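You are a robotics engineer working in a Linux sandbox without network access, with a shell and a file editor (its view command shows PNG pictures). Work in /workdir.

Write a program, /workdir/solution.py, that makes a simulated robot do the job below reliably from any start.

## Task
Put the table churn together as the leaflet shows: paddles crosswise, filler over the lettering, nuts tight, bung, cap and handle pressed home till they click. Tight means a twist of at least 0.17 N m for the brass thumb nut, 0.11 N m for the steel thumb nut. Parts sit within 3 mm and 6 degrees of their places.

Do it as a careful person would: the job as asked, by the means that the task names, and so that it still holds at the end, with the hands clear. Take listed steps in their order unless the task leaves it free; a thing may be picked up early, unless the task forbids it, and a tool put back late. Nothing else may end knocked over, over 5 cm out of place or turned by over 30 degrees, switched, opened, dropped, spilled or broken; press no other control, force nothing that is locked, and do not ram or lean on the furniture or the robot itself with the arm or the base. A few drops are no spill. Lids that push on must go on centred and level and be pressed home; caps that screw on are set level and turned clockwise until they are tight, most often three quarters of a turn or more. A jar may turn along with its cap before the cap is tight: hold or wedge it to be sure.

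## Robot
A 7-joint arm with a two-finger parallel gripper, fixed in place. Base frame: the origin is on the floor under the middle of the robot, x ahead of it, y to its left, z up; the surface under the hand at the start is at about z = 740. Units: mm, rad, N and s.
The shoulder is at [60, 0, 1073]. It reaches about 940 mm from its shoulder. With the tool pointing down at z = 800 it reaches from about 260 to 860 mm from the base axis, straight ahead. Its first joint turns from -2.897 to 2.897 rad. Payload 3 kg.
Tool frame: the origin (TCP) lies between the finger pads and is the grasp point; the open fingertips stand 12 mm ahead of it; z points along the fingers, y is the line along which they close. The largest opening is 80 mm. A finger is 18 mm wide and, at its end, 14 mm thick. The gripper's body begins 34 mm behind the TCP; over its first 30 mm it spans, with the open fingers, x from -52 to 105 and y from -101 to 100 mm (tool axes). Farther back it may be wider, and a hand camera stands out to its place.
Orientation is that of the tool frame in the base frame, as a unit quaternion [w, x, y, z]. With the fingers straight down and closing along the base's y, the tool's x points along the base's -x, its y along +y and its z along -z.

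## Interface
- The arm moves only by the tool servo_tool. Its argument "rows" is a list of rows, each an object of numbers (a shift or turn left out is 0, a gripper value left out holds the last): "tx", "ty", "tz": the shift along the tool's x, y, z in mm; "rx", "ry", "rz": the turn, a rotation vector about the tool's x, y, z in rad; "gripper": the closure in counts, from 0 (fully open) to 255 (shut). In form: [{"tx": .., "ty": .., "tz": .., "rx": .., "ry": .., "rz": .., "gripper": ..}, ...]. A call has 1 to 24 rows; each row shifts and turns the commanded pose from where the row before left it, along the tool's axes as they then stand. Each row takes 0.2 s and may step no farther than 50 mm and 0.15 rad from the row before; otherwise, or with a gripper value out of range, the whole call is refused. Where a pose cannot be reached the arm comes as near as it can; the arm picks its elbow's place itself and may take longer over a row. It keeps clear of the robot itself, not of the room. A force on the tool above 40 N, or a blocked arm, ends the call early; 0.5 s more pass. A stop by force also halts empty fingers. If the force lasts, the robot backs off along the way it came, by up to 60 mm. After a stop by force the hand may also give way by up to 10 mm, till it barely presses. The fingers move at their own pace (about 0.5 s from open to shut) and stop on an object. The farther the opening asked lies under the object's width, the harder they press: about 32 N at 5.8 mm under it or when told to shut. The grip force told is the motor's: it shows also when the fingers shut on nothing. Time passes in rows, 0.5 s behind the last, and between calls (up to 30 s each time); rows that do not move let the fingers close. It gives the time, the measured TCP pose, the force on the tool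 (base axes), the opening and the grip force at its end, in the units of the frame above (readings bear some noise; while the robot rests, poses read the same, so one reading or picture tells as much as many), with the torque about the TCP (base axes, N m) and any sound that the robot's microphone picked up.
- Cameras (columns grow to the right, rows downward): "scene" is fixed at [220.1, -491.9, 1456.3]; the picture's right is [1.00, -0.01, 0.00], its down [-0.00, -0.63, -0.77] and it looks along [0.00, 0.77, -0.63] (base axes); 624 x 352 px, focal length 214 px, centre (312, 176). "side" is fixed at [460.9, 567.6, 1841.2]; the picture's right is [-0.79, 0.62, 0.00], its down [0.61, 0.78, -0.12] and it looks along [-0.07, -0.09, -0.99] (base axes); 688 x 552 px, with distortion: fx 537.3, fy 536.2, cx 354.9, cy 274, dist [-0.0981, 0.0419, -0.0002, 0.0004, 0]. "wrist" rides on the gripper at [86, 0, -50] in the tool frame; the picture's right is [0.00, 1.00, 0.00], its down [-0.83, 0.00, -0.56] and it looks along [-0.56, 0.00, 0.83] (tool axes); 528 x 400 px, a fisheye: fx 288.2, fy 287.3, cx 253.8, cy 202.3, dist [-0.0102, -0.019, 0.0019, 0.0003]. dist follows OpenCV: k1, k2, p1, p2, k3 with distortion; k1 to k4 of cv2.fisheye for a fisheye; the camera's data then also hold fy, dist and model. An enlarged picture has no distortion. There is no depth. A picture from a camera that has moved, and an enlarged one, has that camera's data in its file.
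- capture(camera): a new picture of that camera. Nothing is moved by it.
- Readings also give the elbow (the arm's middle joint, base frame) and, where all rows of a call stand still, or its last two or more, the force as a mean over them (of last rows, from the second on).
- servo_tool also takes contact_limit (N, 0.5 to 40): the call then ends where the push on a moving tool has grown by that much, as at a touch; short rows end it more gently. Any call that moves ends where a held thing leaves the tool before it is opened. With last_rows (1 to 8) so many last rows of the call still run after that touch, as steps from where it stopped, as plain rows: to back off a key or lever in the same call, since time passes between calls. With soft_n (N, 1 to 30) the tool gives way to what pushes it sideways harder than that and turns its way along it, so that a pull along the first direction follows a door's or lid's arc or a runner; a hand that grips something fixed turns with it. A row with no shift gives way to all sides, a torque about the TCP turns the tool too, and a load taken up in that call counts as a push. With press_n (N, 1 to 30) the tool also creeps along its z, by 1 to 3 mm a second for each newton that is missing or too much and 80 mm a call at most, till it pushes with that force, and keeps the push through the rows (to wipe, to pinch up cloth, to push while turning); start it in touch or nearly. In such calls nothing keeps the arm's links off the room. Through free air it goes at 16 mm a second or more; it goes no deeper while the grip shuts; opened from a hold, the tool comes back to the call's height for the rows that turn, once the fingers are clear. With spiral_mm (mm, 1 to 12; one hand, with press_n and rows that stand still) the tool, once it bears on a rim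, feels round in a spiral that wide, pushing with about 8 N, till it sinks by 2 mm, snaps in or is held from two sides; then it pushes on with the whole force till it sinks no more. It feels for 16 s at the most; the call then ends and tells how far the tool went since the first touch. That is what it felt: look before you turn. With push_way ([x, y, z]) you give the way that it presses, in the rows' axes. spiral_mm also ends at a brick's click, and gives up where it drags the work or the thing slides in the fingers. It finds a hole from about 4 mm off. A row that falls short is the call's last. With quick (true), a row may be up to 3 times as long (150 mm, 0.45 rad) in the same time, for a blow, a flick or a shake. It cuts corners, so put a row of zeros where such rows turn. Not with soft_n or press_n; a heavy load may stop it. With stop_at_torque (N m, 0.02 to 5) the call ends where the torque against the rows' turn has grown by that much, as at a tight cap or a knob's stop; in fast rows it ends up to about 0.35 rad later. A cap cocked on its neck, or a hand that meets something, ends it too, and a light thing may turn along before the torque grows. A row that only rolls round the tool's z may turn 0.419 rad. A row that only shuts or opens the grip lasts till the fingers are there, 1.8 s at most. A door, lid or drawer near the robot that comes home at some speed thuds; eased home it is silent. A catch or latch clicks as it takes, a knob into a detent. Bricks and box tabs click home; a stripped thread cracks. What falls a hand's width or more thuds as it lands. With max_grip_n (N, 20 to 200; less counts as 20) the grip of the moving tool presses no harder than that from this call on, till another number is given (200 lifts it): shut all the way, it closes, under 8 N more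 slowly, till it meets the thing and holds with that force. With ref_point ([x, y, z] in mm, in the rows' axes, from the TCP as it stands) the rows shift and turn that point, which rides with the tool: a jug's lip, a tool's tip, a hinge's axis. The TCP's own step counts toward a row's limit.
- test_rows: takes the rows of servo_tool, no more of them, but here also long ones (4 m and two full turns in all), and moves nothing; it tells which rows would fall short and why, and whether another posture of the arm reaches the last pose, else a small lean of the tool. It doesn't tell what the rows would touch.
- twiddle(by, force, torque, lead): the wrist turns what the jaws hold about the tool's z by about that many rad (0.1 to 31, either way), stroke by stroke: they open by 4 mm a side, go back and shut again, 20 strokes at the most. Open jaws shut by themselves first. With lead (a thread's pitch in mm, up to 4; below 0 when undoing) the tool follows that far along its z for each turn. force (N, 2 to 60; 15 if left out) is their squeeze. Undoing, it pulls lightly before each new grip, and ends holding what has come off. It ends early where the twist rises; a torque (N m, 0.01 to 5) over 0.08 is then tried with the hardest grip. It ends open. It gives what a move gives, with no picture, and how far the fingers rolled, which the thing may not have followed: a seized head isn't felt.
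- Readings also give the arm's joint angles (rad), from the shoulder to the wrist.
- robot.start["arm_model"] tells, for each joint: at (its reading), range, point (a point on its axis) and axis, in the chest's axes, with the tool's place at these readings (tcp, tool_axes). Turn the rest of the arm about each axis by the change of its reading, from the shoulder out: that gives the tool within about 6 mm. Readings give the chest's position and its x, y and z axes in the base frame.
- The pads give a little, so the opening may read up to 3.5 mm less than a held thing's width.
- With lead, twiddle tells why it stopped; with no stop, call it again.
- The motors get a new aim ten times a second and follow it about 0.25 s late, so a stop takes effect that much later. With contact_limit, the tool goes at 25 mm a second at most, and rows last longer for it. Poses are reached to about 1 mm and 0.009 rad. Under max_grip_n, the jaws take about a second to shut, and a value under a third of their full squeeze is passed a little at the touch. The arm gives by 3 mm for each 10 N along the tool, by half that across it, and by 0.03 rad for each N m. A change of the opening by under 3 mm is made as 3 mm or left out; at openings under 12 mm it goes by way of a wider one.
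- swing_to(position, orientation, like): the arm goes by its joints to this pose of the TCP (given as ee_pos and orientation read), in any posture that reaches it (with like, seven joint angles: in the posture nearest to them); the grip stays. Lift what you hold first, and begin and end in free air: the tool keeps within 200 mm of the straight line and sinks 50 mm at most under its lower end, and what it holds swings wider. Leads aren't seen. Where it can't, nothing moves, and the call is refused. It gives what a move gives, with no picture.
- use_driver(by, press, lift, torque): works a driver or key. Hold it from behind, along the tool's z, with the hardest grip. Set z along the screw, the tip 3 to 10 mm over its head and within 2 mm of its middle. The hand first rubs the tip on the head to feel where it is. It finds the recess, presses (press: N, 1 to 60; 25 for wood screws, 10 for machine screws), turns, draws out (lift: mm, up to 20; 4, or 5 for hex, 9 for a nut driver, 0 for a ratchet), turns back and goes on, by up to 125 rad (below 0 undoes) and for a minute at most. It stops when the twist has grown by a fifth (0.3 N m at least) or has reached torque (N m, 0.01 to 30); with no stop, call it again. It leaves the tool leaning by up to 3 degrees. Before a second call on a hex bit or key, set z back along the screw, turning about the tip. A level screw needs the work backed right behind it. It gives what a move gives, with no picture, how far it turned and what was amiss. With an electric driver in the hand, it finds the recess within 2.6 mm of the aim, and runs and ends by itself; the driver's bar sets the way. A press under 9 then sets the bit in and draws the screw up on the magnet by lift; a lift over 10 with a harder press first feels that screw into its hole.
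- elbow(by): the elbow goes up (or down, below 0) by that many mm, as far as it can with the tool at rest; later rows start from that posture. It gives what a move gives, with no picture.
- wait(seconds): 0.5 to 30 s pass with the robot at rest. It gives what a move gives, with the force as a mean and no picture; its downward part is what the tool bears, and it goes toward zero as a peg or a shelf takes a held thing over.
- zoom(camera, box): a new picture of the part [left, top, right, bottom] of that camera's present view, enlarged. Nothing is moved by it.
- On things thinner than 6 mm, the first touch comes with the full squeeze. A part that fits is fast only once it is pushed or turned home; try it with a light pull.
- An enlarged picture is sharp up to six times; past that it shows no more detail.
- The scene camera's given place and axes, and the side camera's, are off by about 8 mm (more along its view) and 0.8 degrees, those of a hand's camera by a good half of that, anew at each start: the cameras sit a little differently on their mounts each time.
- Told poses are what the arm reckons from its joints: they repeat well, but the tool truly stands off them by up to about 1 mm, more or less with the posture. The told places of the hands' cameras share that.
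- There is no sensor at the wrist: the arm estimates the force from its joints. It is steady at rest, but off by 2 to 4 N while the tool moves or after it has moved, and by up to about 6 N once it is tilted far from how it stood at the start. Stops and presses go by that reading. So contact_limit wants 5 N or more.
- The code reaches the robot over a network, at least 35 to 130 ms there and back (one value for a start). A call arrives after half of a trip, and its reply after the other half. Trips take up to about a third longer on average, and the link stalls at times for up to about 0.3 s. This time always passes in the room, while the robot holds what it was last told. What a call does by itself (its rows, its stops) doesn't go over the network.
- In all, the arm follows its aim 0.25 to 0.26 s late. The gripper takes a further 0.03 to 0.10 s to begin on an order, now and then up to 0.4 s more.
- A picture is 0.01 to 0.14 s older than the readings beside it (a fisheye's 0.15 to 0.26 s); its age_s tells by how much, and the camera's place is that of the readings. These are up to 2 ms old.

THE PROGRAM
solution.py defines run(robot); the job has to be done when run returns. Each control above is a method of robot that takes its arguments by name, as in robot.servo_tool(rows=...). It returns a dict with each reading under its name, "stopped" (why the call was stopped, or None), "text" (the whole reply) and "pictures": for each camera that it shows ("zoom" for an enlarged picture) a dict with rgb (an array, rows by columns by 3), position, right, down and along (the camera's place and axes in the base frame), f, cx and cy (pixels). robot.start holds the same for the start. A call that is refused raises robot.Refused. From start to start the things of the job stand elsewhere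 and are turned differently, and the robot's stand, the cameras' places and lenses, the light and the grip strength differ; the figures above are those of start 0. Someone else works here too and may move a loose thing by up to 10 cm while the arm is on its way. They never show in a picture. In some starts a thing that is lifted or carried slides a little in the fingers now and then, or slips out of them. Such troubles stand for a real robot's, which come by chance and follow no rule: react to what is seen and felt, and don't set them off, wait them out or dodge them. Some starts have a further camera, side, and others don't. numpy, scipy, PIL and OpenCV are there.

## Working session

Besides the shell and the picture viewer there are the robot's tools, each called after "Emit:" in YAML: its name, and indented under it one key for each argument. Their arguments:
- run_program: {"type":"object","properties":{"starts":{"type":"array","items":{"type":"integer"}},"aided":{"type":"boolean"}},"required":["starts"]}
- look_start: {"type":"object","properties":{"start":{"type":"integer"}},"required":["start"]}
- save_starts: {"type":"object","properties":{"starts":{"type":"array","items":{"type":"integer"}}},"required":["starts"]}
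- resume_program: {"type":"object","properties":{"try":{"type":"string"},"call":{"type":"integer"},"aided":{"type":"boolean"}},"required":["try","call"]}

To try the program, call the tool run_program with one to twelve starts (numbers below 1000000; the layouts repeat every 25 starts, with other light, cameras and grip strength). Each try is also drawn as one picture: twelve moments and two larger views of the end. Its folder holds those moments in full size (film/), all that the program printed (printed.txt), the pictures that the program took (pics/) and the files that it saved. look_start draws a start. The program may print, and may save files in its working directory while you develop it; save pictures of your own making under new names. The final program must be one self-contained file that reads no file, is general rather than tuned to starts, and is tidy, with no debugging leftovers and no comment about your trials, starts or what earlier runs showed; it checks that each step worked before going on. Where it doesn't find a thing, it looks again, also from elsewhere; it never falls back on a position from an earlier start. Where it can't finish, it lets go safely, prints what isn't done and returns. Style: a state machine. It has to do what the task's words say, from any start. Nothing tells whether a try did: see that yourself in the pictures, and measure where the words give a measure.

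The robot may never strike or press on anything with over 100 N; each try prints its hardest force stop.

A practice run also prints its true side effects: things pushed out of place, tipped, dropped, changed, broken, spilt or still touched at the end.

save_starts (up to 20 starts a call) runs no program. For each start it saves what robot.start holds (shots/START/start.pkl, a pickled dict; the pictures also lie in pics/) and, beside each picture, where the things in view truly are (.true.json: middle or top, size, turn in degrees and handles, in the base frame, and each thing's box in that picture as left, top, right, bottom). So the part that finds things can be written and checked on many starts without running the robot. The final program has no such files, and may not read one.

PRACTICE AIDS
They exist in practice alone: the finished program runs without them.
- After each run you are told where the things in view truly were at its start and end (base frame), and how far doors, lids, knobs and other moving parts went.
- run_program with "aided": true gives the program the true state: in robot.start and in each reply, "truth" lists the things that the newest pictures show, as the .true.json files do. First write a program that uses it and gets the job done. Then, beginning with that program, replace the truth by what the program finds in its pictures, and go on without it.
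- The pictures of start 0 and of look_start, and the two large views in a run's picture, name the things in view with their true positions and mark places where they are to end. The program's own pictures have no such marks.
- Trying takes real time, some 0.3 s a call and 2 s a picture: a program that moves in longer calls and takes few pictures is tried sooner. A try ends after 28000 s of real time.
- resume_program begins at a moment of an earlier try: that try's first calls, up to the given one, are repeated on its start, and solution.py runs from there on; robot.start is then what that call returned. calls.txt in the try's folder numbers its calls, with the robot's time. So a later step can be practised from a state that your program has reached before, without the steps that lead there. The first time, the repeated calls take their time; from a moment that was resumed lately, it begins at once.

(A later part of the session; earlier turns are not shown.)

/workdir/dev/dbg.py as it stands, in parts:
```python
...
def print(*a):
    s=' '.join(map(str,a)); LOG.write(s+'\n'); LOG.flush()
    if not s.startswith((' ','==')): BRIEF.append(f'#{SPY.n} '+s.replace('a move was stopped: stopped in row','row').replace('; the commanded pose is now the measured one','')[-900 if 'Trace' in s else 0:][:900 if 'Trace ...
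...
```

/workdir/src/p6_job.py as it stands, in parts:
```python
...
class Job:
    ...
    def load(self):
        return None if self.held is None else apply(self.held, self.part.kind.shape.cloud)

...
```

Emit:
run_program:
  starts: [0,1,3,4,5,11]
  aided: true

```text
start 0: the program ran to its end; ended at 565 s after 285 calls; force stops 0; side effects: none; picture: runs/031_start0/film.png
truly, at the start (base frame, mm): churn crock middle [515.0, 509.0, 804.0], turned 175.0 degrees; churn spindle middle [382.0, 635.0, 821.0], turned -47.0 degrees; churn paddle middle [330.0, 786.0, 752.0], turned -46.0 degrees; churn paddle middle [176.0, 628.0, 752.0], turned 133.0 degrees; paddle collar middle [449.0, 331.0, 747.0], turned 157.0 degrees; churn lid middle [674.0, 219.0, 767.0], turned 151.0 degrees; churn pinion middle [321.0, 610.0, 750.0], turned 135.0 degrees; crank wheel middle [510.0, 284.0, 760.0], turned -122.0 degrees; brass thumb nut middle [329.0, 537.0, 747.0], turned -165.0 degrees; brass thumb nut middle [419.0, 373.0, 747.0], turned 63.0 degrees; spindle cap middle [255.0, 510.0, 748.0], turned -86.0 degrees; steel thumb nut middle [651.0, 56.0, 746.0], turned -98.0 degrees; crank handle middle [770.0, 379.0, 750.0], turned 174.0 degrees; filler bung middle [253.0, 424.0, 752.0], turned -74.0 degrees
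truly, at the end (base frame, mm): churn crock middle [515.0, 509.0, 804.0], turned 175.0 degrees; churn spindle middle [516.0, 509.0, 824.0], turned -96.0 degrees; churn paddle middle [330.0, 786.0, 752.0], turned -46.0 degrees; churn paddle middle [134.0, 597.0, 790.0], turned -144.0 degrees; paddle collar middle [449.0, 331.0, 747.0], turned 157.0 degrees; churn lid middle [674.0, 219.0, 767.0], turned 151.0 degrees; churn pinion middle [321.0, 610.0, 750.0], turned 135.0 degrees; crank wheel middle [510.0, 284.0, 760.0], turned -122.0 degrees; brass thumb nut middle [329.0, 537.0, 747.0], turned -165.0 degrees; brass thumb nut middle [419.0, 373.0, 747.0], turned 63.0 degrees; spindle cap middle [255.0, 510.0, 748.0], turned -86.0 degrees; steel thumb nut middle [651.0, 56.0, 746.0], turned -98.0 degrees; crank handle middle [770.0, 379.0, 750.0], turned 174.0 degrees; filler bung middle [253.0, 424.0, 752.0], turned -74.0 degrees; spindle holder middle [387.0, 636.0, 749.0], turned -64.0 degrees; table churn leaflet middle [714.0, 647.0, 873.0], turned -45.0 degrees
#251 first paddle: the arm does not get there
#256 first paddle: the arm does not get there
#260 first paddle: the arm does not get there
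#264 first paddle: the arm does not get there
#268 first paddle: the arm does not get there
#272 first paddle: the arm does not get there
#276 first paddle: the arm does not get there
#285 Not done: first paddle, collar, second paddle, lid, first brass nut, second brass nut, bung, pinion, cap, whee wall=640 rss=337

start 1: the program ran to its end; ended at 2056 s after 819 calls; force stops 0; side effects: none; picture: runs/031_start1/film.png
truly, at the start (base frame, mm): churn crock middle [502.0, 382.0, 804.0], turned -32.0 degrees; churn spindle middle [498.0, 596.0, 821.0], turned -32.0 degrees; churn paddle middle [292.0, 585.0, 752.0], turned 34.0 degrees; churn paddle middle [350.0, 318.0, 752.0], turned 100.0 degrees; paddle collar middle [191.0, 568.0, 747.0], turned 80.0 degrees; churn lid middle [872.0, 172.0, 767.0], turned -152.0 degrees; churn pinion middle [436.0, 621.0, 750.0], turned 62.0 degrees; crank wheel middle [687.0, 322.0, 760.0], turned 88.0 degrees; brass thumb nut middle [460.0, 265.0, 747.0], turned -47.0 degrees; brass thumb nut middle [609.0, 447.0, 747.0], turned 171.0 degrees; spindle cap middle [356.0, 526.0, 748.0], turned 166.0 degrees; steel thumb nut middle [553.0, 145.0, 746.0], turned -19.0 degrees; crank handle middle [602.0, 118.0, 750.0], turned 130.0 degrees; filler bung middle [656.0, 466.0, 752.0], turned 141.0 degrees
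truly, at the end (base frame, mm): churn crock middle [485.0, 350.0, 804.0], turned -32.0 degrees; churn spindle middle [490.0, 346.0, 799.0], turned 171.0 degrees; churn paddle middle [292.0, 585.0, 752.0], turned 34.0 degrees; churn paddle middle [350.0, 318.0, 752.0], turned 100.0 degrees; paddle collar middle [191.0, 568.0, 747.0], turned 80.0 degrees; churn lid middle [872.0, 172.0, 767.0], turned -152.0 degrees; churn pinion middle [436.0, 621.0, 750.0], turned 62.0 degrees; crank wheel middle [687.0, 322.0, 760.0], turned 88.0 degrees; brass thumb nut middle [460.0, 265.0, 747.0], turned -47.0 degrees; brass thumb nut middle [609.0, 447.0, 747.0], turned 171.0 degrees; spindle cap middle [356.0, 526.0, 748.0], turned 166.0 degrees; steel thumb nut middle [553.0, 145.0, 746.0], turned -19.0 degrees; crank handle middle [602.0, 118.0, 750.0], turned 130.0 degrees; filler bung middle [656.0, 466.0, 752.0], turned 141.0 degrees; table churn leaflet middle [754.0, 581.0, 873.0], turned -42.0 degrees; spindle holder middle [503.0, 601.0, 749.0], turned -46.0 degrees
#396 spindle: the spindle is not seen at its place
#471 spindle: not found: spindle
#537 spindle: not found: spindle
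#605 spindle: not found: spindle
#670 spindle: not found: spindle
#740 spindle: not found: spindle
#810 spindle: not found: spindle
#819 Not done: spindle, first paddle, collar, second paddle, lid, first brass nut, second brass nut, bung, pinion,  wall=2141 rss=345

start 3: the program ran to its end; ended at 1818 s after 810 calls; force stops 0; side effects: none; picture: runs/031_start3/film.png
truly, at the start (base frame, mm): churn crock middle [479.0, 274.0, 804.0], turned 3.0 degrees; churn spindle middle [402.0, 563.0, 821.0], turned -25.0 degrees; churn paddle middle [183.0, 595.0, 752.0], turned 123.0 degrees; churn paddle middle [387.0, 730.0, 752.0], turned 148.0 degrees; paddle collar middle [618.0, 387.0, 747.0], turned -94.0 degrees; churn lid middle [742.0, 234.0, 767.0], turned 37.0 degrees; churn pinion middle [366.0, 475.0, 750.0], turned -68.0 degrees; crank wheel middle [684.0, 18.0, 760.0], turned -72.0 degrees; brass thumb nut middle [659.0, 435.0, 747.0], turned -21.0 degrees; brass thumb nut middle [214.0, 328.0, 747.0], turned -101.0 degrees; spindle cap middle [481.0, 491.0, 748.0], turned -129.0 degrees; steel thumb nut middle [613.0, 153.0, 746.0], turned -75.0 degrees; crank handle middle [593.0, 65.0, 750.0], turned 64.0 degrees; filler bung middle [411.0, 437.0, 752.0], turned -57.0 degrees
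truly, at the end (base frame, mm): churn crock middle [479.0, 274.0, 804.0], turned 3.0 degrees; churn spindle middle [-40.0, 631.0, 747.0], turned -166.0 degrees; churn paddle middle [183.0, 595.0, 752.0], turned 123.0 degrees; churn paddle middle [387.0, 730.0, 752.0], turned 148.0 degrees; paddle collar middle [618.0, 387.0, 747.0], turned -94.0 degrees; churn lid middle [742.0, 234.0, 767.0], turned 37.0 degrees; churn pinion middle [366.0, 475.0, 750.0], turned -68.0 degrees; crank wheel middle [684.0, 18.0, 760.0], turned -72.0 degrees; brass thumb nut middle [659.0, 435.0, 747.0], turned -21.0 degrees; brass thumb nut middle [214.0, 328.0, 747.0], turned -101.0 degrees; spindle cap middle [481.0, 491.0, 748.0], turned -129.0 degrees; steel thumb nut middle [613.0, 153.0, 746.0], turned -75.0 degrees; crank handle middle [593.0, 65.0, 750.0], turned 64.0 degrees; filler bung middle [411.0, 437.0, 752.0], turned -57.0 degrees; spindle holder middle [406.0, 567.0, 749.0], turned -39.0 degrees; table churn leaflet middle [700.0, 588.0, 873.0], turned -43.0 degrees
#413 spindle: there is no way to take the part and mount it
#479 spindle: there is no way to take the part and mount it
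#529 spindle: not found: spindle
#599 spindle: there is no way to take the part and mount it
#671 spindle: there is no way to take the part and mount it
#727 spindle: not found: spindle
#801 spindle: there is no way to take the part and mount it
#810 Not done: spindle, first paddle, collar, second paddle, lid, first brass nut, second brass nut, bung, pinion,  wall=1839 rss=334

start 4: the program ran to its end; ended at 2400 s after 1192 calls; force stops 0; side effects: churn nut1 on the floor; picture: runs/031_start4/film.png
truly, at the start (base frame, mm): churn crock middle [382.0, 421.0, 804.0], turned -41.0 degrees; churn spindle middle [314.0, 600.0, 821.0], turned -54.0 degrees; churn paddle middle [250.0, 739.0, 752.0], turned 95.0 degrees; churn paddle middle [159.0, 479.0, 752.0], turned -57.0 degrees; paddle collar middle [281.0, 505.0, 747.0], turned -150.0 degrees; churn lid middle [688.0, 249.0, 767.0], turned -109.0 degrees; churn pinion middle [583.0, 413.0, 750.0], turned 66.0 degrees; crank wheel middle [537.0, 124.0, 760.0], turned -27.0 degrees; brass thumb nut middle [97.0, 597.0, 747.0], turned 13.0 degrees; brass thumb nut middle [537.0, 281.0, 747.0], turned 112.0 degrees; spindle cap middle [337.0, 699.0, 748.0], turned -172.0 degrees; steel thumb nut middle [368.0, 196.0, 746.0], turned -158.0 degrees; crank handle middle [614.0, 79.0, 750.0], turned 91.0 degrees; filler bung middle [253.0, 394.0, 752.0], turned 139.0 degrees
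truly, at the end (base frame, mm): churn crock middle [382.0, 417.0, 804.0], turned -41.0 degrees; churn spindle middle [382.0, 417.0, 824.0], turned 140.0 degrees; churn paddle middle [382.0, 417.0, 820.0], turned 50.0 degrees; churn paddle middle [382.0, 418.0, 782.0], turned -40.0 degrees; paddle collar middle [383.0, 417.0, 801.0], turned -176.0 degrees; churn lid middle [383.0, 417.0, 867.0], turned -41.0 degrees; churn pinion middle [583.0, 413.0, 750.0], turned 66.0 degrees; crank wheel middle [537.0, 124.0, 760.0], turned -27.0 degrees; brass thumb nut middle [-836.0, 737.0, 12.0], turned -159.0 degrees; brass thumb nut middle [442.0, 366.0, 860.0], turned 175.0 degrees; spindle cap middle [337.0, 699.0, 748.0], turned -172.0 degrees; steel thumb nut middle [368.0, 196.0, 746.0], turned -158.0 degrees; crank handle middle [614.0, 79.0, 750.0], turned 91.0 degrees; filler bung middle [253.0, 394.0, 752.0], turned 139.0 degrees; cooler lid middle [973.0, 365.0, 819.0], turned -45.0 degrees; dairy cooler middle [973.0, 365.0, 775.0], turned -45.0 degrees
#908 second brass nut: not found: brass nut
#957 second brass nut: not found: brass nut
#1002 second brass nut: not found: brass nut
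#1047 second brass nut: not found: brass nut
#1092 second brass nut: not found: brass nut
#1135 second brass nut: not found: brass nut
#1183 second brass nut: not found: brass nut
#1192 Not done: second brass nut, bung, pinion, cap, wheel, steel nut, handle. wall=2269 rss=347

start 5: the program ran to its end; ended at 3225 s after 1491 calls; force stops 0; side effects: none; picture: runs/031_start5/film.png
truly, at the start (base frame, mm): churn crock middle [630.0, 351.0, 804.0], turned -57.0 degrees; churn spindle middle [388.0, 484.0, 821.0], turned -30.0 degrees; churn paddle middle [511.0, 545.0, 752.0], turned 76.0 degrees; churn paddle middle [483.0, 247.0, 752.0], turned 170.0 degrees; paddle collar middle [393.0, 370.0, 747.0], turned 111.0 degrees; churn lid middle [893.0, 106.0, 767.0], turned 106.0 degrees; churn pinion middle [245.0, 510.0, 750.0], turned 69.0 degrees; crank wheel middle [594.0, 148.0, 760.0], turned -43.0 degrees; brass thumb nut middle [706.0, 461.0, 747.0], turned 160.0 degrees; brass thumb nut middle [870.0, -83.0, 747.0], turned 147.0 degrees; spindle cap middle [510.0, 410.0, 748.0], turned -121.0 degrees; steel thumb nut middle [794.0, 6.0, 746.0], turned 85.0 degrees; crank handle middle [700.0, -15.0, 750.0], turned 152.0 degrees; filler bung middle [321.0, 464.0, 752.0], turned 175.0 degrees
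truly, at the end (base frame, mm): churn crock middle [609.0, 325.0, 804.0], turned -58.0 degrees; churn spindle middle [608.0, 325.0, 824.0], turned -56.0 degrees; churn paddle middle [608.0, 324.0, 820.0], turned 33.0 degrees; churn paddle middle [608.0, 325.0, 782.0], turned -56.0 degrees; paddle collar middle [608.0, 325.0, 801.0], turned 95.0 degrees; churn lid middle [608.0, 325.0, 867.0], turned -59.0 degrees; churn pinion middle [266.0, 594.0, 751.0], turned 0.0 degrees; crank wheel middle [594.0, 148.0, 760.0], turned -43.0 degrees; brass thumb nut middle [649.0, 259.0, 859.0], turned -60.0 degrees; brass thumb nut middle [568.0, 391.0, 859.0], turned 112.0 degrees; spindle cap middle [510.0, 410.0, 748.0], turned -121.0 degrees; steel thumb nut middle [794.0, 6.0, 746.0], turned 85.0 degrees; crank handle middle [700.0, -15.0, 750.0], turned 152.0 degrees; filler bung middle [576.0, 306.0, 852.0], turned -5.0 degrees; spindle holder middle [391.0, 486.0, 749.0], turned -45.0 degrees; dairy pitcher middle [501.0, 920.0, 820.0], turned 105.0 degrees
#1204 pinion: the part is not where it was seen
#1250 pinion: the fingers closed to 19.7 mm
#1293 pinion: the fingers closed to 19.7 mm
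#1340 pinion: the fingers closed to 19.5 mm
#1386 pinion: the fingers closed to 20.2 mm
#1434 pinion: the fingers closed to 20.2 mm
#1482 pinion: the fingers closed to 19.7 mm
#1491 Not done: pinion, cap, wheel, steel nut, handle. wall=3036 rss=344

start 11: the program ran to its end; ended at 1511 s after 653 calls; force stops 0; side effects: churn cap on the floor; picture: runs/031_start11/film.png
truly, at the start (base frame, mm): churn crock middle [538.0, 426.0, 804.0], turned -96.0 degrees; churn spindle middle [412.0, 549.0, 821.0], turned -45.0 degrees; churn paddle middle [370.0, 669.0, 752.0], turned -125.0 degrees; churn paddle middle [197.0, 632.0, 752.0], turned 82.0 degrees; paddle collar middle [291.0, 706.0, 747.0], turned 151.0 degrees; churn lid middle [743.0, 307.0, 767.0], turned -90.0 degrees; churn pinion middle [487.0, 659.0, 750.0], turned -110.0 degrees; crank wheel middle [385.0, 328.0, 760.0], turned 20.0 degrees; brass thumb nut middle [288.0, 361.0, 747.0], turned -25.0 degrees; brass thumb nut middle [641.0, 132.0, 747.0], turned -152.0 degrees; spindle cap middle [307.0, 592.0, 748.0], turned 109.0 degrees; steel thumb nut middle [746.0, 80.0, 746.0], turned -147.0 degrees; crank handle middle [487.0, 236.0, 750.0], turned -138.0 degrees; filler bung middle [331.0, 475.0, 752.0], turned 79.0 degrees
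truly, at the end (base frame, mm): churn crock middle [538.0, 426.0, 804.0], turned -96.0 degrees; churn spindle middle [345.0, 589.0, 758.0], turned 135.0 degrees; churn paddle middle [370.0, 669.0, 752.0], turned -125.0 degrees; churn paddle middle [197.0, 632.0, 752.0], turned 82.0 degrees; paddle collar middle [291.0, 706.0, 747.0], turned 151.0 degrees; churn lid middle [743.0, 307.0, 767.0], turned -90.0 degrees; churn pinion middle [487.0, 659.0, 750.0], turned -110.0 degrees; crank wheel middle [385.0, 328.0, 760.0], turned 20.0 degrees; brass thumb nut middle [288.0, 361.0, 747.0], turned -25.0 degrees; brass thumb nut middle [641.0, 132.0, 747.0], turned -152.0 degrees; spindle cap middle [272.0, -754.0, 9.0], turned -153.0 degrees; steel thumb nut middle [746.0, 80.0, 746.0], turned -147.0 degrees; crank handle middle [487.0, 236.0, 750.0], turned -138.0 degrees; filler bung middle [331.0, 475.0, 752.0], turned 79.0 degrees; spindle holder middle [416.0, 551.0, 749.0], turned -60.0 degrees; table churn leaflet middle [678.0, 695.0, 873.0], turned -46.0 degrees
#318 spindle: not found: spindle
#377 spindle: not found: spindle
#427 spindle: not found: spindle
#481 spindle: not found: spindle
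#531 spindle: not found: spindle
#583 spindle: not found: spindle
#644 spindle: not found: spindle
#653 Not done: spindle, first paddle, collar, second paddle, lid, first brass nut, second brass nut, bung, pinion,  wall=1580 rss=337
```

```bash
cd /workdir/runs; for s in 0 1; do echo "######## $s"; grep -v "^   #.*servo_tool  \[" 031_start$s/log.txt | cut -c1-190 | head -75; done
```

```text
######## 0
== survey [spindle] call 0 t=0 wall=0
   #3 swing_to {'q': [1.164, 0.152, -0.126, 1.955, -0.557, 1.216, -1.126]}  p=[420.1, 442.6, 1052.1] F=[-0.5, 0.3, -0.4] M=[0.0, -0.03, 0.16] w=80.0  
   fit#5 other 0.91 [ -97.95  545.3  1045.58] yaw -165.6 tilt 148.3 (0.1s)
== study_crock [spindle] call 65 t=129 wall=171
   fit#75 crock 0.67 [513.77 509.3  740.35] yaw 174.8 tilt 0.0 (0.2s)
   calib 0.64 [ 92.35  -3.07 -54.06] [514.5 509.2 740.1]
== pick [spindle] call 75 t=156 wall=195
   fit#80 spindle holder 0.73 [384.74 637.38 739.78] yaw 27.5 tilt 0.0 (0.2s)
   fit#80 spindle 0.73 [384.78 637.39 744.74] yaw 41.2 tilt 3.2 (2.6s)
   dropped from [378. 633. 938.] lean -0.00
spindle: DROP
== recover [spindle] call 87 t=183 wall=227
   #88 wait {'seconds': 1.5}  p=[377.5, 632.9, 937.6] F=[-0.9, 0.4, -3.9] M=[-0.15, -0.16, 0.0] w=80.0  
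== survey [spindle] call 90 t=188 wall=232
   #93 swing_to {'q': [1.655, 0.162, -0.358, 1.974, -0.527, 1.185, -1.129]}  p=[288.1, 520.6, 1044.9] F=[0.4, 2.3, -0.4] M=[-0.15, 0.03, -0.03] w=80.0  
   fit#121 crock 0.77 [514.36 508.98 740.48] yaw 174.8 tilt 0.0 (0.2s)
   fit#125 spindle holder 0.60 [386.57 637.58 741.22] yaw 27.0 tilt 0.0 (0.2s)
   fit#125 spindle 0.29 [386.05 639.93 745.02] yaw 41.7 tilt 5.8 (2.7s)
   fit#125 spindle 0.69 [388.24 637.16 745.51] yaw 41.8 tilt 10.7 (7.1s)
== pick [spindle] call 127 t=255 wall=315
   fit#131 spindle holder 0.72 [386.74 637.5  740.21] yaw 27.0 tilt 0.0 (0.1s)
   fit#131 spindle 0.47 [385.74 640.09 744.75] yaw 41.9 tilt 5.7 (2.6s)
   fit#131 spindle 0.78 [388.18 637.23 744.89] yaw 41.4 tilt 10.7 (7.0s)
== mount [spindle] call 135 t=291 wall=361
   fit#140 spindle 0.75 [543.24 506.78 878.51] yaw -5.1 tilt 0.5 (0.1s)
   held True [-1.6800e+00  4.0000e-02 -1.2798e+02] yaw -89.9 tilt 0.3 rot [-0.005 -0.    -0.   ] moved [ 0.02  1.19 -0.05]
   fit#138 crock 0.58 [514.77 509.78 739.14] yaw 174.7 tilt 0.1 (0.2s)
   #146 servo_tool {'contact_limit': 7}  p=[514.7, 511.1, 875.6] F=[0.4, 0.3, 0.0] M=[-0.04, -0.03, 0.19] w=9.9  stopped in row 22: TOUCH
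   proud [-0.1  0.3  0.5]
== secure [spindle] call 148 t=315 wall=400
== check [spindle] call 148 t=315 wall=400
   fit#151 crock 0.78 [514.63 509.29 740.31] yaw 174.6 tilt 0.0 (0.3s)
   fit#154 spindle 0.70 [514.79 509.43 747.82] yaw -5.6 tilt 0.0 (3.3s)
   check spindle [0. 0. 0.] yaw 0.0 tilt 0.0
== pick [first paddle] call 156 t=329 wall=418
   fit#161 paddle 0.75 [175.92 626.96 740.18] yaw 132.7 tilt 0.0 (0.2s)
   dropped from [176. 627. 844.] lean 0.38
first paddle: DROP
== recover [first paddle] call 168 t=359 wall=449
   #169 wait {'seconds': 1.5}  p=[176.0, 626.9, 844.2] F=[0.2, 0.6, 0.1] M=[0.02, -0.06, 0.1] w=80.0  
== survey [first paddle] call 171 t=365 wall=453
   #174 swing_to {'q': [1.77, 0.155, -0.182, 1.969, -0.553, 1.197, -1.115]}  p=[134.1, 564.0, 1045.1] F=[0.0, 1.6, -1.5] M=[-0.02, 0.03, -0.04] w=80.0  
   fit#200 crock 0.76 [514.45 509.17 740.35] yaw 174.8 tilt 0.0 (0.2s)
   patch#203 A=3680 [185. 608.] ('churn paddle', 3) [ 0.16  0.29 -0.08] paddle=0.79/t1.6 6.5s
== restage [first paddle] call 203 t=422 wall=514
   fit#208 paddle 0.76 [193.39 611.4  751.55] yaw -58.3 tilt 89.6 (0.2s)
   fit#216 paddle 0.85 [142.05 602.78 819.31] yaw -144.6 tilt 90.0 (0.1s)
   held True [-28.58 -12.15 -27.4 ] yaw 140.6 tilt 90.2 rot [0.006 0.004 0.006] moved [ 0.25 -0.16  0.04]
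   #218 servo_tool {'contact_limit': 5}  p=[134.3, 593.3, 829.1] F=[1.4, -1.6, -0.7] M=[0.05, -0.06, 0.08] w=23.8  stopped in row 12: TOUCH
== restage [first paddle] call 222 t=469 wall=566
   #225 servo_tool   p=[118.0, 584.0, 874.9] F=[1.9, 0.0, -1.0] M=[0.2, 0.07, 0.17] w=16.8 {'out of reach, approached as far as the arm can': "row 2 (row 2: the arm would meet the robot's bo
   fit#226 paddle 0.74 [142.63 602.24 789.06] yaw -144.5 tilt 90.0 (0.2s)
   #227 servo_tool   p=[117.9, 584.0, 875.0] F=[1.8, 0.1, -0.9] M=[0.19, 0.06, 0.16] w=16.8 {'out of reach, approached as far as the arm can': "row 2 (row 2: the arm would meet the robot's b
   #230 servo_tool {'contact_limit': 12}  p=[131.3, 593.9, 861.0] F=[2.2, -0.2, -1.0] M=[-0.03, 0.3, 0.17] w=0.0  stopped in row 10: the held thing left the tool; the commanded pose is now t
first paddle: the part is stuck
== recover [first paddle] call 231 t=486 wall=581
   #232 wait {'seconds': 1.5}  p=[131.3, 593.9, 861.0] F=[2.2, -0.2, -1.0] M=[-0.03, 0.3, 0.17] w=17.1  
   #234 servo_tool   p=[131.1, 593.8, 876.9] F=[1.2, 1.2, -1.8] M=[0.07, 0.17, 0.09] w=17.1 {'out of reach, approached as far as the arm can': "row 4 (row 4: the arm would meet the robot's b
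== rework [first paddle] call 234 t=491 wall=584
   #235 servo_tool   p=[131.0, 593.8, 879.8] F=[0.3, 1.2, -1.7] M=[0.02, -0.16, 0.09] w=17.1 {'out of reach, approached as far as the arm can': "row 1 (row 1: the arm would meet the robot's 
   #236 servo_tool   p=[174.4, 597.3, 893.6] F=[0.5, 1.6, -1.5] M=[-0.21, 0.07, 0.16] w=17.1 {'out of reach, approached as far as the arm can': 'row 4 (row 4: joint 5, 6 at its end (1 is at 
first paddle: the arm does not get there
== recover [first paddle] call 237 t=494 wall=587
   #238 wait {'seconds': 1.5}  p=[174.5, 597.2, 893.4] F=[0.3, 1.1, -1.2] M=[-0.2, 0.14, 0.2] w=17.1  
   #240 servo_tool   p=[175.5, 595.1, 909.5] F=[1.2, -0.5, -1.7] M=[0.13, 0.09, 0.28] w=17.1 {'out of reach, approached as far as the arm can': 'row 4 (row 4: joint 5, 6 at its end (1 is at 
== rework [first paddle] call 240 t=498 wall=590
   #241 servo_tool   p=[176.5, 593.8, 926.0] F=[1.6, -0.9, -1.9] M=[0.16, 0.19, 0.29] w=17.1 {'out of reach, approached as far as the arm can': 'row 2 (row 2: joint 5, 6 at its end (1 is at 
   #243 servo_tool   p=[198.9, 591.7, 929.8] F=[1.4, -1.7, -1.6] M=[0.12, 0.15, 0.35] w=17.1 {'out of reach, approached as far as the arm can': 'row 3 (row 3: joint 5, 6 at its end (1 is at 
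first paddle: the arm does not get there
== recover [first paddle] call 245 t=507 wall=597
   #246 wait {'seconds': 1.5}  p=[260.2, 451.6, 854.5] F=[0.0, 0.3, -1.1] M=[-0.07, 0.04, 0.13] w=17.1  
== rework [first paddle] call 248 t=513 wall=601
   #250 servo_tool   p=[307.8, 469.1, 994.6] F=[0.2, 1.0, -0.8] M=[-0.19, -0.04, 0.1] w=17.1 {'out of reach, approached as far as the arm can': 'row 7 (row 7: joint 5, 6 at its end (1 is at 
   #251 servo_tool   p=[308.7, 471.4, 993.8] F=[0.9, -0.2, 0.7] M=[-0.05, 0.15, 0.38] w=17.1 {'out of reach, approached as far as the arm can': 'row 2 (row 2: joint 5, 6 at its end (1 is at 
first paddle: the arm does not get there
######## 1
== survey [spindle] call 0 t=0 wall=0
   #3 swing_to {'q': [0.323, 0.154, -0.232, 1.955, -0.541, 1.21, -1.138]}  p=[629.8, -31.1, 1053.3] F=[-1.2, -2.5, 0.5] M=[0.15, 0.11, 0.03] w=80.2  
   fit#5 other 0.68 [ 437.2  -427.47 1045.2 ] yaw 38.8 tilt 148.6 (0.1s)
   patch#49 A=148 [564. 427.] ('brass thumb nut', 49) [ 0.03  0.05 -0.57] cap=0.21/t0.0 steel nut=0.14/t0.0 brass nut=0.09/t0.0 0.5s
== study_crock [spindle] call 66 t=122 wall=159
   fit#76 crock 0.65 [500.07 382.36 740.13] yaw 148.5 tilt 0.0 (0.2s)
   calib 0.65 [ 92.11  -1.1  -53.3 ] [501.8 381.8 740.3]
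== pick [spindle] call 76 t=149 wall=183
   fit#80 spindle holder 0.60 [501.28 598.79 740.23] yaw 43.1 tilt 0.0 (0.2s)
   fit#80 spindle 0.69 [501.4  598.93 744.83] yaw 58.3 tilt 3.5 (2.5s)
   dropped from [494. 593. 972.] lean -0.11
spindle: DROP
== recover [spindle] call 87 t=173 wall=212
   #88 wait {'seconds': 1.5}  p=[494.4, 592.9, 972.3] F=[-0.4, -0.4, 0.4] M=[0.12, -0.07, -0.15] w=80.2  
== survey [spindle] call 90 t=178 wall=215
   #93 swing_to {'q': [1.288, 0.164, -0.147, 1.957, -0.562, 1.206, -1.115]}  p=[373.9, 477.7, 1045.8] F=[0.0, 1.2, 0.6] M=[0.14, 0.09, -0.16] w=80.2  
   fit#122 crock 0.74 [501.47 381.67 740.52] yaw -31.8 tilt 0.0 (0.3s)
   #126 servo_tool   p=[505.9, 474.9, 999.1] F=[-1.0, 0.1, 1.5] M=[-0.09, -0.15, -0.05] w=80.2 {'out of reach, approached as far as the arm can': 'row 3 (row 3: joint 1 at its end (1 is at t
spindle: the arm does not get there
== recover [spindle] call 127 t=242 wall=282
   #128 wait {'seconds': 1.5}  p=[505.6, 474.9, 1000.1] F=[-0.9, 0.8, 1.1] M=[-0.09, -0.12, -0.12] w=80.2  
== survey [spindle] call 130 t=247 wall=285
   #133 swing_to {'q': [1.253, 0.168, -0.236, 1.957, -0.548, 1.201, -1.122]}  p=[428.3, 437.4, 1045.0] F=[-0.3, -0.6, 1.8] M=[0.24, 0.03, 0.13] w=80.2  
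   fit#162 crock 0.75 [501.3  381.64 740.5 ] yaw -31.8 tilt 0.0 (0.3s)
== pick [spindle] call 162 t=303 wall=338
   #165 servo_tool   p=[506.1, 496.5, 996.3] F=[0.2, -0.7, 0.2] M=[0.11, -0.05, 0.01] w=18.6 {'out of reach, approached as far as the arm can': 'row 5 (row 5: joint 1 at its end (1 is at the
   #167 servo_tool   p=[506.6, 496.9, 996.6] F=[-0.5, -0.8, -0.2] M=[0.12, -0.11, 0.03] w=18.6 {'out of reach, approached as far as the arm can': 'row 1 (row 1: joint 1 at its end (1 is at t
spindle: the arm does not get there
== recover [spindle] call 168 t=313 wall=345
   #169 wait {'seconds': 1.5}  p=[506.5, 496.8, 996.6] F=[-0.6, -0.9, -0.2] M=[0.12, -0.13, 0.04] w=18.6  
== survey [spindle] call 171 t=317 wall=348
   #174 swing_to {'q': [1.271, 0.168, -0.236, 1.957, -0.545, 1.199, -1.122]}  p=[420.1, 444.6, 1045.6] F=[-0.9, -0.4, 0.9] M=[0.12, 0.0, 0.09] w=80.2  
   fit#203 crock 0.76 [502.   381.63 740.65] yaw -31.8 tilt 0.0 (0.2s)
   patch#206 A=380 [555. 152.] ('steel thumb nut', 7) [ 0.05  0.03 -0.51] steel nut=0.62/t0.0 0.8s
   patch#209 A=136 [660. 490.] ('filler bung', 24) [ 0.02  0.02 -0.26] steel nut=0.31/t1.6 0.8s
   patch#212 A=1340 [436. 527.] ('churn spindle', 3) [ 0.02  0.03 -0.5 ] steel nut=0.26/t1.6 0.9s
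   patch#215 A=88 [394. 489.] ('spindle cap', 53) [-0.   -0.   -0.09] steel nut=0.25/t1.5 0.8s
   patch#218 A=92 [484. 640.] ('spindle holder', 43) [ 0.02  0.02 -0.38] steel nut=0.32/t1.7 0.7s
   patch#221 A=76 [464. 623.] ('churn pinion', 28) [ 0.03  0.03 -0.39] steel nut=0.24/t1.6 0.7s
   fit#224 spindle holder 0.63 [501.92 600.44 740.85] yaw 44.1 tilt 0.0 (0.2s)
   fit#224 spindle 0.11 [503.8  598.64 744.79] yaw 90.4 tilt 4.3 (2.6s)
   fit#224 spindle 0.13 [499.63 599.81 744.84] yaw 54.2 tilt 9.3 (6.0s)
   fit#229 spindle 0.13 [503.16 382.38 748.17] yaw -17.7 tilt 4.6 (3.3s)
   fit#229 spindle 0.15 [501.13 379.73 748.16] yaw 39.6 tilt 11.4 (8.1s)
   patch#235 A=1340 [436. 527.] ('churn spindle', 3) [ 0.02 -0.   -0.21] spindle=0.57/t1.6 1.4s
   patch#238 A=1212 [844. 389.] ('crank wheel', 171) [-0.    0.   -0.04] spindle=0.28/t1.5 1.3s
   patch#240 A=976 [549. 659.] ('spindle holder', 74) [ 0.02  0.02 -0.07] spindle=0.30/t1.7 1.2s
   patch#243 A=1128 [438. 530.] ('churn spindle', 1) [ 0.02  0.   -0.14] spindle=0.56/t1.6 1.3s
== shift_churn [spindle] call 243 t=476 wall=520
   fit#249 crock 0.74 [501.25 381.63 740.46] yaw -31.8 tilt 0.0 (0.2s)
   fit#266 crock 0.70 [485.34 349.92 740.45] yaw -32.0 tilt 0.0 (0.2s)
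== restage [spindle] call 266 t=531 wall=571
   #268 servo_tool   p=[439.9, 466.3, 996.2] F=[0.5, -1.3, 1.4] M=[0.15, 0.1, 0.07] w=19.0 {'out of reach, approached as far as the arm can': 'row 16 (row 16: joint 1 at its end (1 is at the
   #270 servo_tool   p=[440.5, 466.8, 993.7] F=[0.0, -1.0, 1.6] M=[0.01, 0.08, 0.09] w=19.0 {'out of reach, approached as far as the arm can': 'row 2 (row 2: joint 1 at its end (1 is at the 
   #271 servo_tool   p=[441.7, 467.2, 991.8] F=[-0.3, -0.9, 1.8] M=[-0.02, 0.04, 0.21] w=19.0 {'out of reach, approached as far as the arm can': 'row 2 (row 2: joint 1 at its end (1 is at th
spindle: the arm does not get there
== recover [spindle] call 272 t=540 wall=578
   #273 wait {'seconds': 1.5}  p=[441.7, 467.1, 991.8] F=[-0.2, -1.0, 1.9] M=[-0.02, 0.04, 0.2] w=19.0  
== survey [spindle] call 275 t=545 wall=582
   #278 swing_to {'q': [1.346, 0.169, -0.264, 1.957, -0.541, 1.199, -1.126]}  p=[398.4, 461.2, 1045.9] F=[-1.1, -0.1, 1.2] M=[0.14, 0.13, 0.09] w=79.4  
   fit#306 crock 0.71 [485.98 350.55 740.57] yaw -32.0 tilt 0.0 (0.2s)
   fit#310 spindle holder 0.47 [502.5  600.38 742.09] yaw 44.0 tilt 0.0 (0.2s)
   fit#310 spindle 0.12 [504.56 599.04 744.21] yaw 61.8 tilt 3.9 (2.1s)
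   fit#310 spindle 0.12 [505.33 600.26 744.86] yaw 47.1 tilt 12.0 (5.3s)
   fit#319 spindle 0.13 [486.72 351.24 747.91] yaw -30.9 tilt 4.5 (3.2s)
   fit#319 spindle 0.16 [484.36 349.3  747.86] yaw 46.9 tilt 12.2 (7.9s)
   patch#327 A=1744 [420. 512.] ('churn spindle', 25) [-0.   -0.01 -0.23] spindle=0.48/t1.5 1.4s
   patch#330 A=1084 [844. 387.] ('crank wheel', 170) [-0.01 -0.   -0.1 ] spindle=0.31/t1.6 1.4s
   patch#332 A=948 [548. 657.] ('spindle holder', 72) [ 0.23  0.27 -0.37] spindle=0.24/t1.6 1.4s
   patch#335 A=1524 [417. 510.] ('churn spindle', 28) [-0.01 -0.02  0.04] spindle=0.43/t1.5 1.5s
== restage [spindle] call 335 t=701 wall=731
   fit#340 spindle 0.56 [383.44 470.69 750.69] yaw 45.1 tilt 87.6 (0.2s)
   fit#348 spindle 0.54 [110.4  615.99 769.98] yaw 161.3 tilt 81.4 (0.1s)
   held True [-110.36   -0.13  -43.67] yaw -1.6 tilt 67.2 rot [-0.007 -0.117  0.001] moved [-5.47  0.41  8.05]
   #350 servo_tool {'contact_limit': 5}  p=[0.8, 653.9, 755.2] F=[-1.1, -1.9, 2.3] M=[0.09, -0.04, 0.22] w=9.9  stopped in row 7: TOUCH
```

```bash
cd /workdir/runs; grep "#225\|#236\|#250" 031_start0/log.txt | cut -c100-700;  grep "#126\|#165\|#268" 031_start1/log.txt | cut -c90-700; python3 - <<'E'
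import pickle
for r,a,b in (('031_start0',204,252),('031_start1',118,128),('031_start1',159,168),('031_start1',262,272)):
    q=pickle.load(open(r+'/log.pkl','rb'))['q']; print(r)
    for n,name,p,j,e,t in q:
        if a<=n<=b: print(n,name,p,j,e)
E
sed -n '/#350/,/not seen at its place/p' 031_start1/log.txt | cut -c1-200
```

```text
 reach, approached as far as the arm can': "row 2 (row 2: the arm would meet the robot's body; short by 3.0 mm and 0.017 rad)"} 
of reach, approached as far as the arm can': 'row 4 (row 4: joint 5, 6 at its end (1 is at the shoulder); short by 16.0 mm and 0.105 rad)'} 
of reach, approached as far as the arm can': 'row 7 (row 7: joint 5, 6 at its end (1 is at the shoulder); short by 10.0 mm and 0.122 rad)'} 
=80.2 {'out of reach, approached as far as the arm can': 'row 3 (row 3: joint 1 at its end (1 is at the shoulder); short by 12.0 mm and 0.122 rad)'} 
8.6 {'out of reach, approached as far as the arm can': 'row 5 (row 5: joint 1 at its end (1 is at the shoulder); short by 11.0 mm and 0.122 rad)'} 
0 {'out of reach, approached as far as the arm can': 'row 16 (row 16: joint 1 at its end (1 is at the shoulder); short by 12.0 mm and 0.122 rad)'} 
031_start0
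204 servo_tool [214.1, 561.5, 1046.8] [1.129, 0.232, 0.251, 1.81, -0.244, 1.297, -0.707] [106.1, 145.1, 1362.1]
205 servo_tool [151.6, 648.2, 1046.7] [1.438, 0.796, 0.223, 0.949, -0.51, 1.955, -0.592] [79.0, 282.0, 1236.8]
206 servo_tool [151.6, 649.0, 922.8] [1.405, 0.867, 0.229, 1.141, -0.51, 1.716, -0.492] [90.0, 292.0, 1215.9]
207 servo_tool [151.4, 650.0, 797.8] [1.41, 1.059, 0.211, 1.121, -0.534, 1.555, -0.435] [92.9, 313.8, 1157.0]
209 servo_tool [151.9, 650.2, 777.4] [1.41, 1.1, 0.209, 1.1, -0.534, 1.534, -0.435] [94.1, 316.9, 1143.9]
210 servo_tool [161.4, 636.8, 756.7] [1.388, 1.087, 0.206, 1.183, -0.545, 1.466, -0.417] [101.0, 315.0, 1149.1]
211 servo_tool [161.4, 636.7, 756.5] [1.388, 1.086, 0.206, 1.187, -0.548, 1.464, -0.421] [101.0, 315.0, 1149.1]
212 servo_tool [162.0, 637.0, 787.2] [1.381, 1.025, 0.215, 1.216, -0.541, 1.494, -0.431] [101.9, 309.1, 1168.9]
213 servo_tool [161.6, 636.6, 859.4] [1.372, 0.899, 0.23, 1.253, -0.525, 1.58, -0.461] [100.0, 295.1, 1206.9]
214 servo_tool [134.0, 593.3, 859.0] [0.225, 0.988, 1.07, 2.346, -0.122, -0.136, -1.182] [321.9, 134.1, 1214.0]
215 elbow [133.8, 593.4, 858.8] [0.419, 0.757, 1.051, 2.166, 1.443, 0.093, -2.463] [256.8, 166.1, 1273.8]
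217 servo_tool [134.2, 592.9, 837.6] [0.417, 0.843, 1.049, 2.133, 1.496, 0.061, -2.578] [271.9, 172.1, 1253.0]
218 servo_tool [134.3, 593.3, 829.1] [0.426, 0.862, 1.035, 2.122, 1.485, 0.063, -2.59] [274.1, 174.9, 1247.0]
219 servo_tool [134.4, 593.4, 829.9] [0.426, 0.859, 1.035, 2.124, 1.484, 0.065, -2.585] [273.9, 175.1, 1247.9]
220 servo_tool [134.4, 593.4, 829.9] [0.426, 0.859, 1.035, 2.124, 1.484, 0.065, -2.585] [273.9, 175.1, 1247.9]
221 servo_tool [145.9, 576.9, 846.2] [0.361, 0.778, 1.056, 2.196, 1.454, 0.11, -2.529] [269.2, 156.1, 1270.1]
222 servo_tool [145.7, 576.8, 876.3] [0.34, 0.672, 1.08, 2.236, 1.401, 0.159, -2.403] [249.9, 143.9, 1296.0]
223 servo_tool [145.6, 576.8, 876.2] [0.34, 0.672, 1.08, 2.236, 1.401, 0.159, -2.403] [249.9, 143.9, 1296.0]
224 servo_tool [117.9, 583.9, 876.3] [2.075, 0.714, -0.307, 1.873, 2.009, -0.567, -0.979] [-46.9, 244.9, 1260.1]
225 servo_tool [118.0, 584.0, 874.9] [2.07, 0.719, -0.302, 1.864, 2.018, -0.574, -0.981] [-45.8, 247.0, 1259.0]
227 servo_tool [117.9, 584.0, 875.0] [2.07, 0.719, -0.302, 1.864, 2.018, -0.574, -0.981] [-46.1, 246.0, 1259.0]
228 servo_tool [131.0, 594.0, 830.3] [2.101, 0.873, -0.361, 1.792, 2.004, -0.538, -0.853] [-63.1, 266.0, 1216.9]
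229 servo_tool [131.0, 594.0, 830.3] [2.101, 0.873, -0.361, 1.792, 2.004, -0.538, -0.853] [-62.0, 266.1, 1217.1]
230 servo_tool [131.3, 593.9, 861.0] [2.091, 0.803, -0.358, 1.798, 2.053, -0.565, -0.949] [-54.0, 258.1, 1237.1]
231 servo_tool [131.3, 593.9, 861.0] [2.091, 0.803, -0.358, 1.798, 2.053, -0.565, -0.949] [-54.0, 258.1, 1237.1]
232 wait [131.3, 593.9, 861.0] [2.091, 0.803, -0.358, 1.798, 2.053, -0.565, -0.949] [-54.0, 258.1, 1237.1]
233 servo_tool [131.3, 593.9, 861.0] [2.091, 0.803, -0.358, 1.798, 2.053, -0.565, -0.949] [-54.0, 258.1, 1237.1]
234 servo_tool [131.1, 593.8, 876.9] [2.091, 0.77, -0.363, 1.796, 2.087, -0.579, -1.004] [-51.0, 252.9, 1246.0]
235 servo_tool [131.0, 593.8, 879.8] [2.112, 0.77, -0.391, 1.789, 2.124, -0.571, -1.037] [-54.0, 251.9, 1246.8]
236 servo_tool [174.4, 597.3, 893.6] [2.171, 0.888, -0.724, 1.573, 2.852, -0.572, -1.997] [-56.0, 265.0, 1223.9]
237 elbow [174.5, 597.2, 893.4] [2.171, 0.89, -0.723, 1.573, 2.852, -0.572, -1.997] [-56.1, 266.0, 1224.2]
238 wait [174.5, 597.2, 893.4] [2.171, 0.89, -0.723, 1.573, 2.852, -0.572, -1.995] [-56.1, 266.0, 1224.2]
239 servo_tool [174.5, 597.2, 893.4] [2.171, 0.89, -0.723, 1.573, 2.852, -0.572, -1.995] [-56.1, 266.0, 1224.2]
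240 servo_tool [175.5, 595.1, 909.5] [2.182, 0.846, -0.728, 1.599, 2.826, -0.572, -1.997] [-54.1, 259.0, 1236.1]
241 servo_tool [176.5, 593.8, 926.0] [2.206, 0.815, -0.764, 1.618, 2.847, -0.569, -2.035] [-54.9, 252.1, 1245.9]
242 elbow [176.6, 593.9, 926.2] [2.204, 0.815, -0.763, 1.616, 2.848, -0.571, -2.037] [-53.7, 252.0, 1246.0]
243 servo_tool [198.9, 591.7, 929.8] [2.145, 0.792, -0.744, 1.613, 2.85, -0.569, -2.257] [-38.9, 254.9, 1252.0]
244 servo_tool [259.5, 451.5, 854.6] [2.253, 0.586, -0.817, 2.29, 2.299, -0.073, -2.969] [-33.1, 210.0, 1304.9]
245 elbow [259.4, 451.7, 854.4] [2.171, 0.564, -0.803, 2.217, 2.681, -0.11, -3.43] [-14.2, 213.0, 1310.0]
246 wait [260.2, 451.6, 854.5] [2.168, 0.56, -0.801, 2.217, 2.679, -0.112, -3.43] [-13.0, 213.0, 1309.7]
247 servo_tool [260.2, 451.7, 854.5] [2.168, 0.56, -0.801, 2.217, 2.679, -0.112, -3.43] [-13.0, 213.0, 1309.7]
248 servo_tool [260.0, 452.4, 954.1] [2.051, 0.246, -0.644, 2.229, 2.361, -0.377, -3.274] [39.0, 148.0, 1364.0]
249 servo_tool [259.9, 452.1, 995.7] [1.958, 0.152, -0.559, 2.18, 2.416, -0.485, -3.398] [56.0, 125.0, 1375.0]
250 servo_tool [307.8, 469.1, 994.6] [1.237, 0.251, -0.054, 1.913, 2.861, -0.571, -3.419] [116.2, 148.0, 1358.8]
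251 servo_tool [308.7, 471.4, 993.8] [1.241, 0.258, -0.059, 1.904, 2.864, -0.571, -3.393] [117.0, 150.0, 1357.9]
252 wait [308.7, 471.4, 993.8] [1.241, 0.258, -0.059, 1.904, 2.862, -0.571, -3.393] [117.0, 150.0, 1357.9]
031_start1
118 servo_tool [256.1, 639.1, 1047.5] [0.944, 0.312, 0.417, 1.799, -0.476, 0.908, -2.066] [132.0, 157.0, 1349.9]
119 servo_tool [486.2, 361.4, 1048.3] [0.965, -0.105, -0.258, 2.428, 0.291, 0.339, -3.649] [103.8, 26.1, 1396.0]
120 servo_tool [484.4, 357.2, 996.0] [2.128, -0.075, -1.415, 2.484, 0.258, 0.187, -3.639] [135.2, 33.9, 1388.9]
121 elbow [484.4, 357.2, 996.0] [2.128, -0.075, -1.415, 2.484, 0.258, 0.187, -3.639] [135.2, 33.9, 1388.9]
123 servo_tool [484.0, 357.1, 998.9] [2.107, -0.119, -1.414, 2.489, 0.096, 0.187, -3.519] [143.1, 20.0, 1387.9]
124 elbow [483.9, 357.1, 998.9] [2.107, -0.119, -1.414, 2.489, 0.098, 0.187, -3.519] [143.1, 20.0, 1387.9]
125 servo_tool [504.1, 465.3, 999.5] [2.857, -0.759, -1.831, 1.869, -0.923, 1.056, -1.55] [306.1, 10.8, 1286.9]
126 servo_tool [505.9, 474.9, 999.1] [2.855, -1.121, -1.6, 1.784, -1.255, 1.372, -1.325] [356.9, -2.1, 1208.1]
127 elbow [505.6, 474.9, 1000.2] [2.855, -1.098, -1.614, 1.785, -1.234, 1.356, -1.33] [354.8, -1.0, 1213.9]
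128 wait [505.6, 474.9, 1000.1] [2.855, -1.1, -1.614, 1.785, -1.234, 1.356, -1.33] [354.8, -1.0, 1213.9]
031_start1
159 servo_tool [482.7, 356.6, 1046.3] [1.138, -0.126, -0.435, 2.45, 0.246, 0.326, -3.63] [106.1, 17.0, 1396.1]
160 servo_tool [484.9, 357.3, 996.3] [2.149, -0.086, -1.44, 2.48, 0.257, 0.19, -3.662] [137.0, 31.2, 1388.9]
161 elbow [484.9, 357.3, 996.3] [2.149, -0.086, -1.44, 2.48, 0.257, 0.19, -3.662] [137.0, 31.2, 1388.9]
163 servo_tool [484.9, 357.3, 996.3] [2.149, -0.086, -1.44, 2.48, 0.257, 0.19, -3.662] [137.0, 31.2, 1388.9]
164 servo_tool [505.1, 473.4, 996.1] [2.857, -0.667, -1.92, 1.936, -0.782, 0.82, -1.147] [291.0, 13.1, 1304.0]
165 servo_tool [506.1, 496.5, 996.3] [2.859, -1.189, -1.593, 1.777, -1.278, 1.281, -0.599] [365.0, -2.9, 1189.0]
166 elbow [505.6, 496.7, 996.6] [2.859, -1.166, -1.607, 1.778, -1.258, 1.264, -0.604] [363.0, -1.9, 1195.0]
167 servo_tool [506.6, 496.9, 996.6] [2.861, -1.164, -1.609, 1.777, -1.258, 1.264, -0.597] [363.0, -1.9, 1195.0]
168 elbow [506.5, 496.8, 996.5] [2.861, -1.166, -1.609, 1.777, -1.258, 1.264, -0.597] [363.0, -1.9, 1195.0]
031_start1
262 elbow [417.6, 392.9, 996.0] [2.536, -0.489, -1.623, 2.192, -0.586, 1.007, -1.335] [231.8, -19.0, 1349.9]
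263 servo_tool [457.5, 359.5, 996.2] [2.393, -0.202, -1.693, 2.274, 0.059, 0.766, 0.002] [169.0, 10.1, 1381.1]
264 servo_tool [493.7, 321.4, 996.2] [2.433, -0.106, -1.888, 2.288, 0.569, 0.766, 1.435] [156.1, 21.0, 1384.1]
265 elbow [493.7, 321.4, 996.3] [2.433, -0.106, -1.888, 2.288, 0.569, 0.766, 1.435] [156.1, 21.0, 1384.1]
267 servo_tool [493.7, 321.4, 996.3] [2.433, -0.106, -1.888, 2.288, 0.569, 0.766, 1.435] [156.1, 21.0, 1384.1]
268 servo_tool [439.9, 466.3, 996.2] [2.855, -1.068, -1.613, 1.813, -0.946, 1.426, 1.066] [351.0, -0.0, 1222.0]
269 elbow [440.2, 466.7, 996.6] [2.857, -1.066, -1.614, 1.81, -0.944, 1.426, 1.065] [349.7, 1.2, 1222.0]
270 servo_tool [440.5, 466.8, 993.7] [2.857, -1.093, -1.604, 1.808, -0.969, 1.438, 1.066] [354.0, -0.1, 1215.9]
271 servo_tool [441.7, 467.2, 991.8] [2.861, -1.094, -1.609, 1.806, -0.97, 1.436, 1.065] [354.1, 1.1, 1214.9]
272 elbow [441.6, 467.1, 991.8] [2.861, -1.094, -1.609, 1.808, -0.97, 1.436, 1.065] [354.1, 1.1, 1214.9]
   #350 servo_tool {'contact_limit': 5}  p=[0.8, 653.9, 755.2] F=[-1.1, -1.9, 2.3] M=[0.09, -0.04, 0.22] w=9.9  stopped in row 7: TOUCH
   #352 servo_tool  [194] p=[0.7, 653.9, 756.3] F=[-1.7, -1.0, 1.0] M=[0.01, -0.18, 0.09] w=19.0  
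== pick [spindle] call 354 t=743 wall=776
   #355 servo_tool  [194] p=[-7.4, 657.4, 810.3] F=[-0.7, -1.1, -0.1] M=[0.0, -0.09, -0.07] w=19.0  
   fit#358 spindle 0.53 [114.06 615.42 750.1 ] yaw 158.3 tilt 91.8 (0.1s)
   #361 servo_tool  [255] p=[-1.0, 656.6, 758.0] F=[0.6, -1.4, 4.0] M=[-0.08, 0.12, -0.05] w=9.5  
== mount [spindle] call 362 t=756 wall=788
   fit#368 spindle 0.57 [509.95 331.87 882.02] yaw -122.5 tilt 3.0 (0.1s)
   held True [-76.09  -0.19 -94.85] yaw -2.4 tilt 43.2 rot [ 0.002 -0.051  0.003] moved [-4.83  0.66  1.54]
   fit#366 crock 0.70 [485.56 349.86 739.6 ] yaw -32.2 tilt 0.0 (0.2s)
   #374 servo_tool {'contact_limit': 7}  p=[490.8, 359.7, 869.2] F=[1.4, -2.4, 3.0] M=[0.36, 0.21, 0.05] w=9.5  stopped in row 21: TOUCH
   proud [0.3 1.8 0.4]
   #375 servo_tool  [194] p=[491.2, 358.8, 869.0] F=[-0.1, -1.9, 2.2] M=[0.22, 0.16, 0.11] w=19.4  
== secure [spindle] call 376 t=784 wall=828
== check [spindle] call 376 t=784 wall=828
   #379 servo_tool   p=[498.3, 376.0, 995.5] F=[-0.3, -1.8, -0.1] M=[0.09, 0.08, -0.12] w=19.4 {'heard': 'thud'} 
   fit#380 crock 0.68 [485.39 350.54 740.5 ] yaw -32.0 tilt 0.0 (0.3s)
   fit#384 spindle 0.17 [486.29 350.32 748.21] yaw -109.4 tilt 4.4 (3.4s)
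   fit#384 spindle 0.27 [486.71 352.24 748.57] yaw -115.2 tilt 8.3 (8.5s)
   check spindle NONE
   fit#390 spindle 0.10 [484.17 350.93 748.2 ] yaw -59.5 tilt 4.6 (3.7s)
   fit#390 spindle 0.13 [486.26 349.08 748.55] yaw -103.1 tilt 13.1 (8.8s)
   check spindle NONE
   fit#394 spindle 0.07 [483.78 352.49 748.12] yaw -124.2 tilt 4.3 (3.7s)
   fit#394 spindle 0.18 [484.15 351.16 748.41] yaw -103.2 tilt 12.5 (8.9s)
   check spindle NONE
spindle: the spindle is not seen at its place
```

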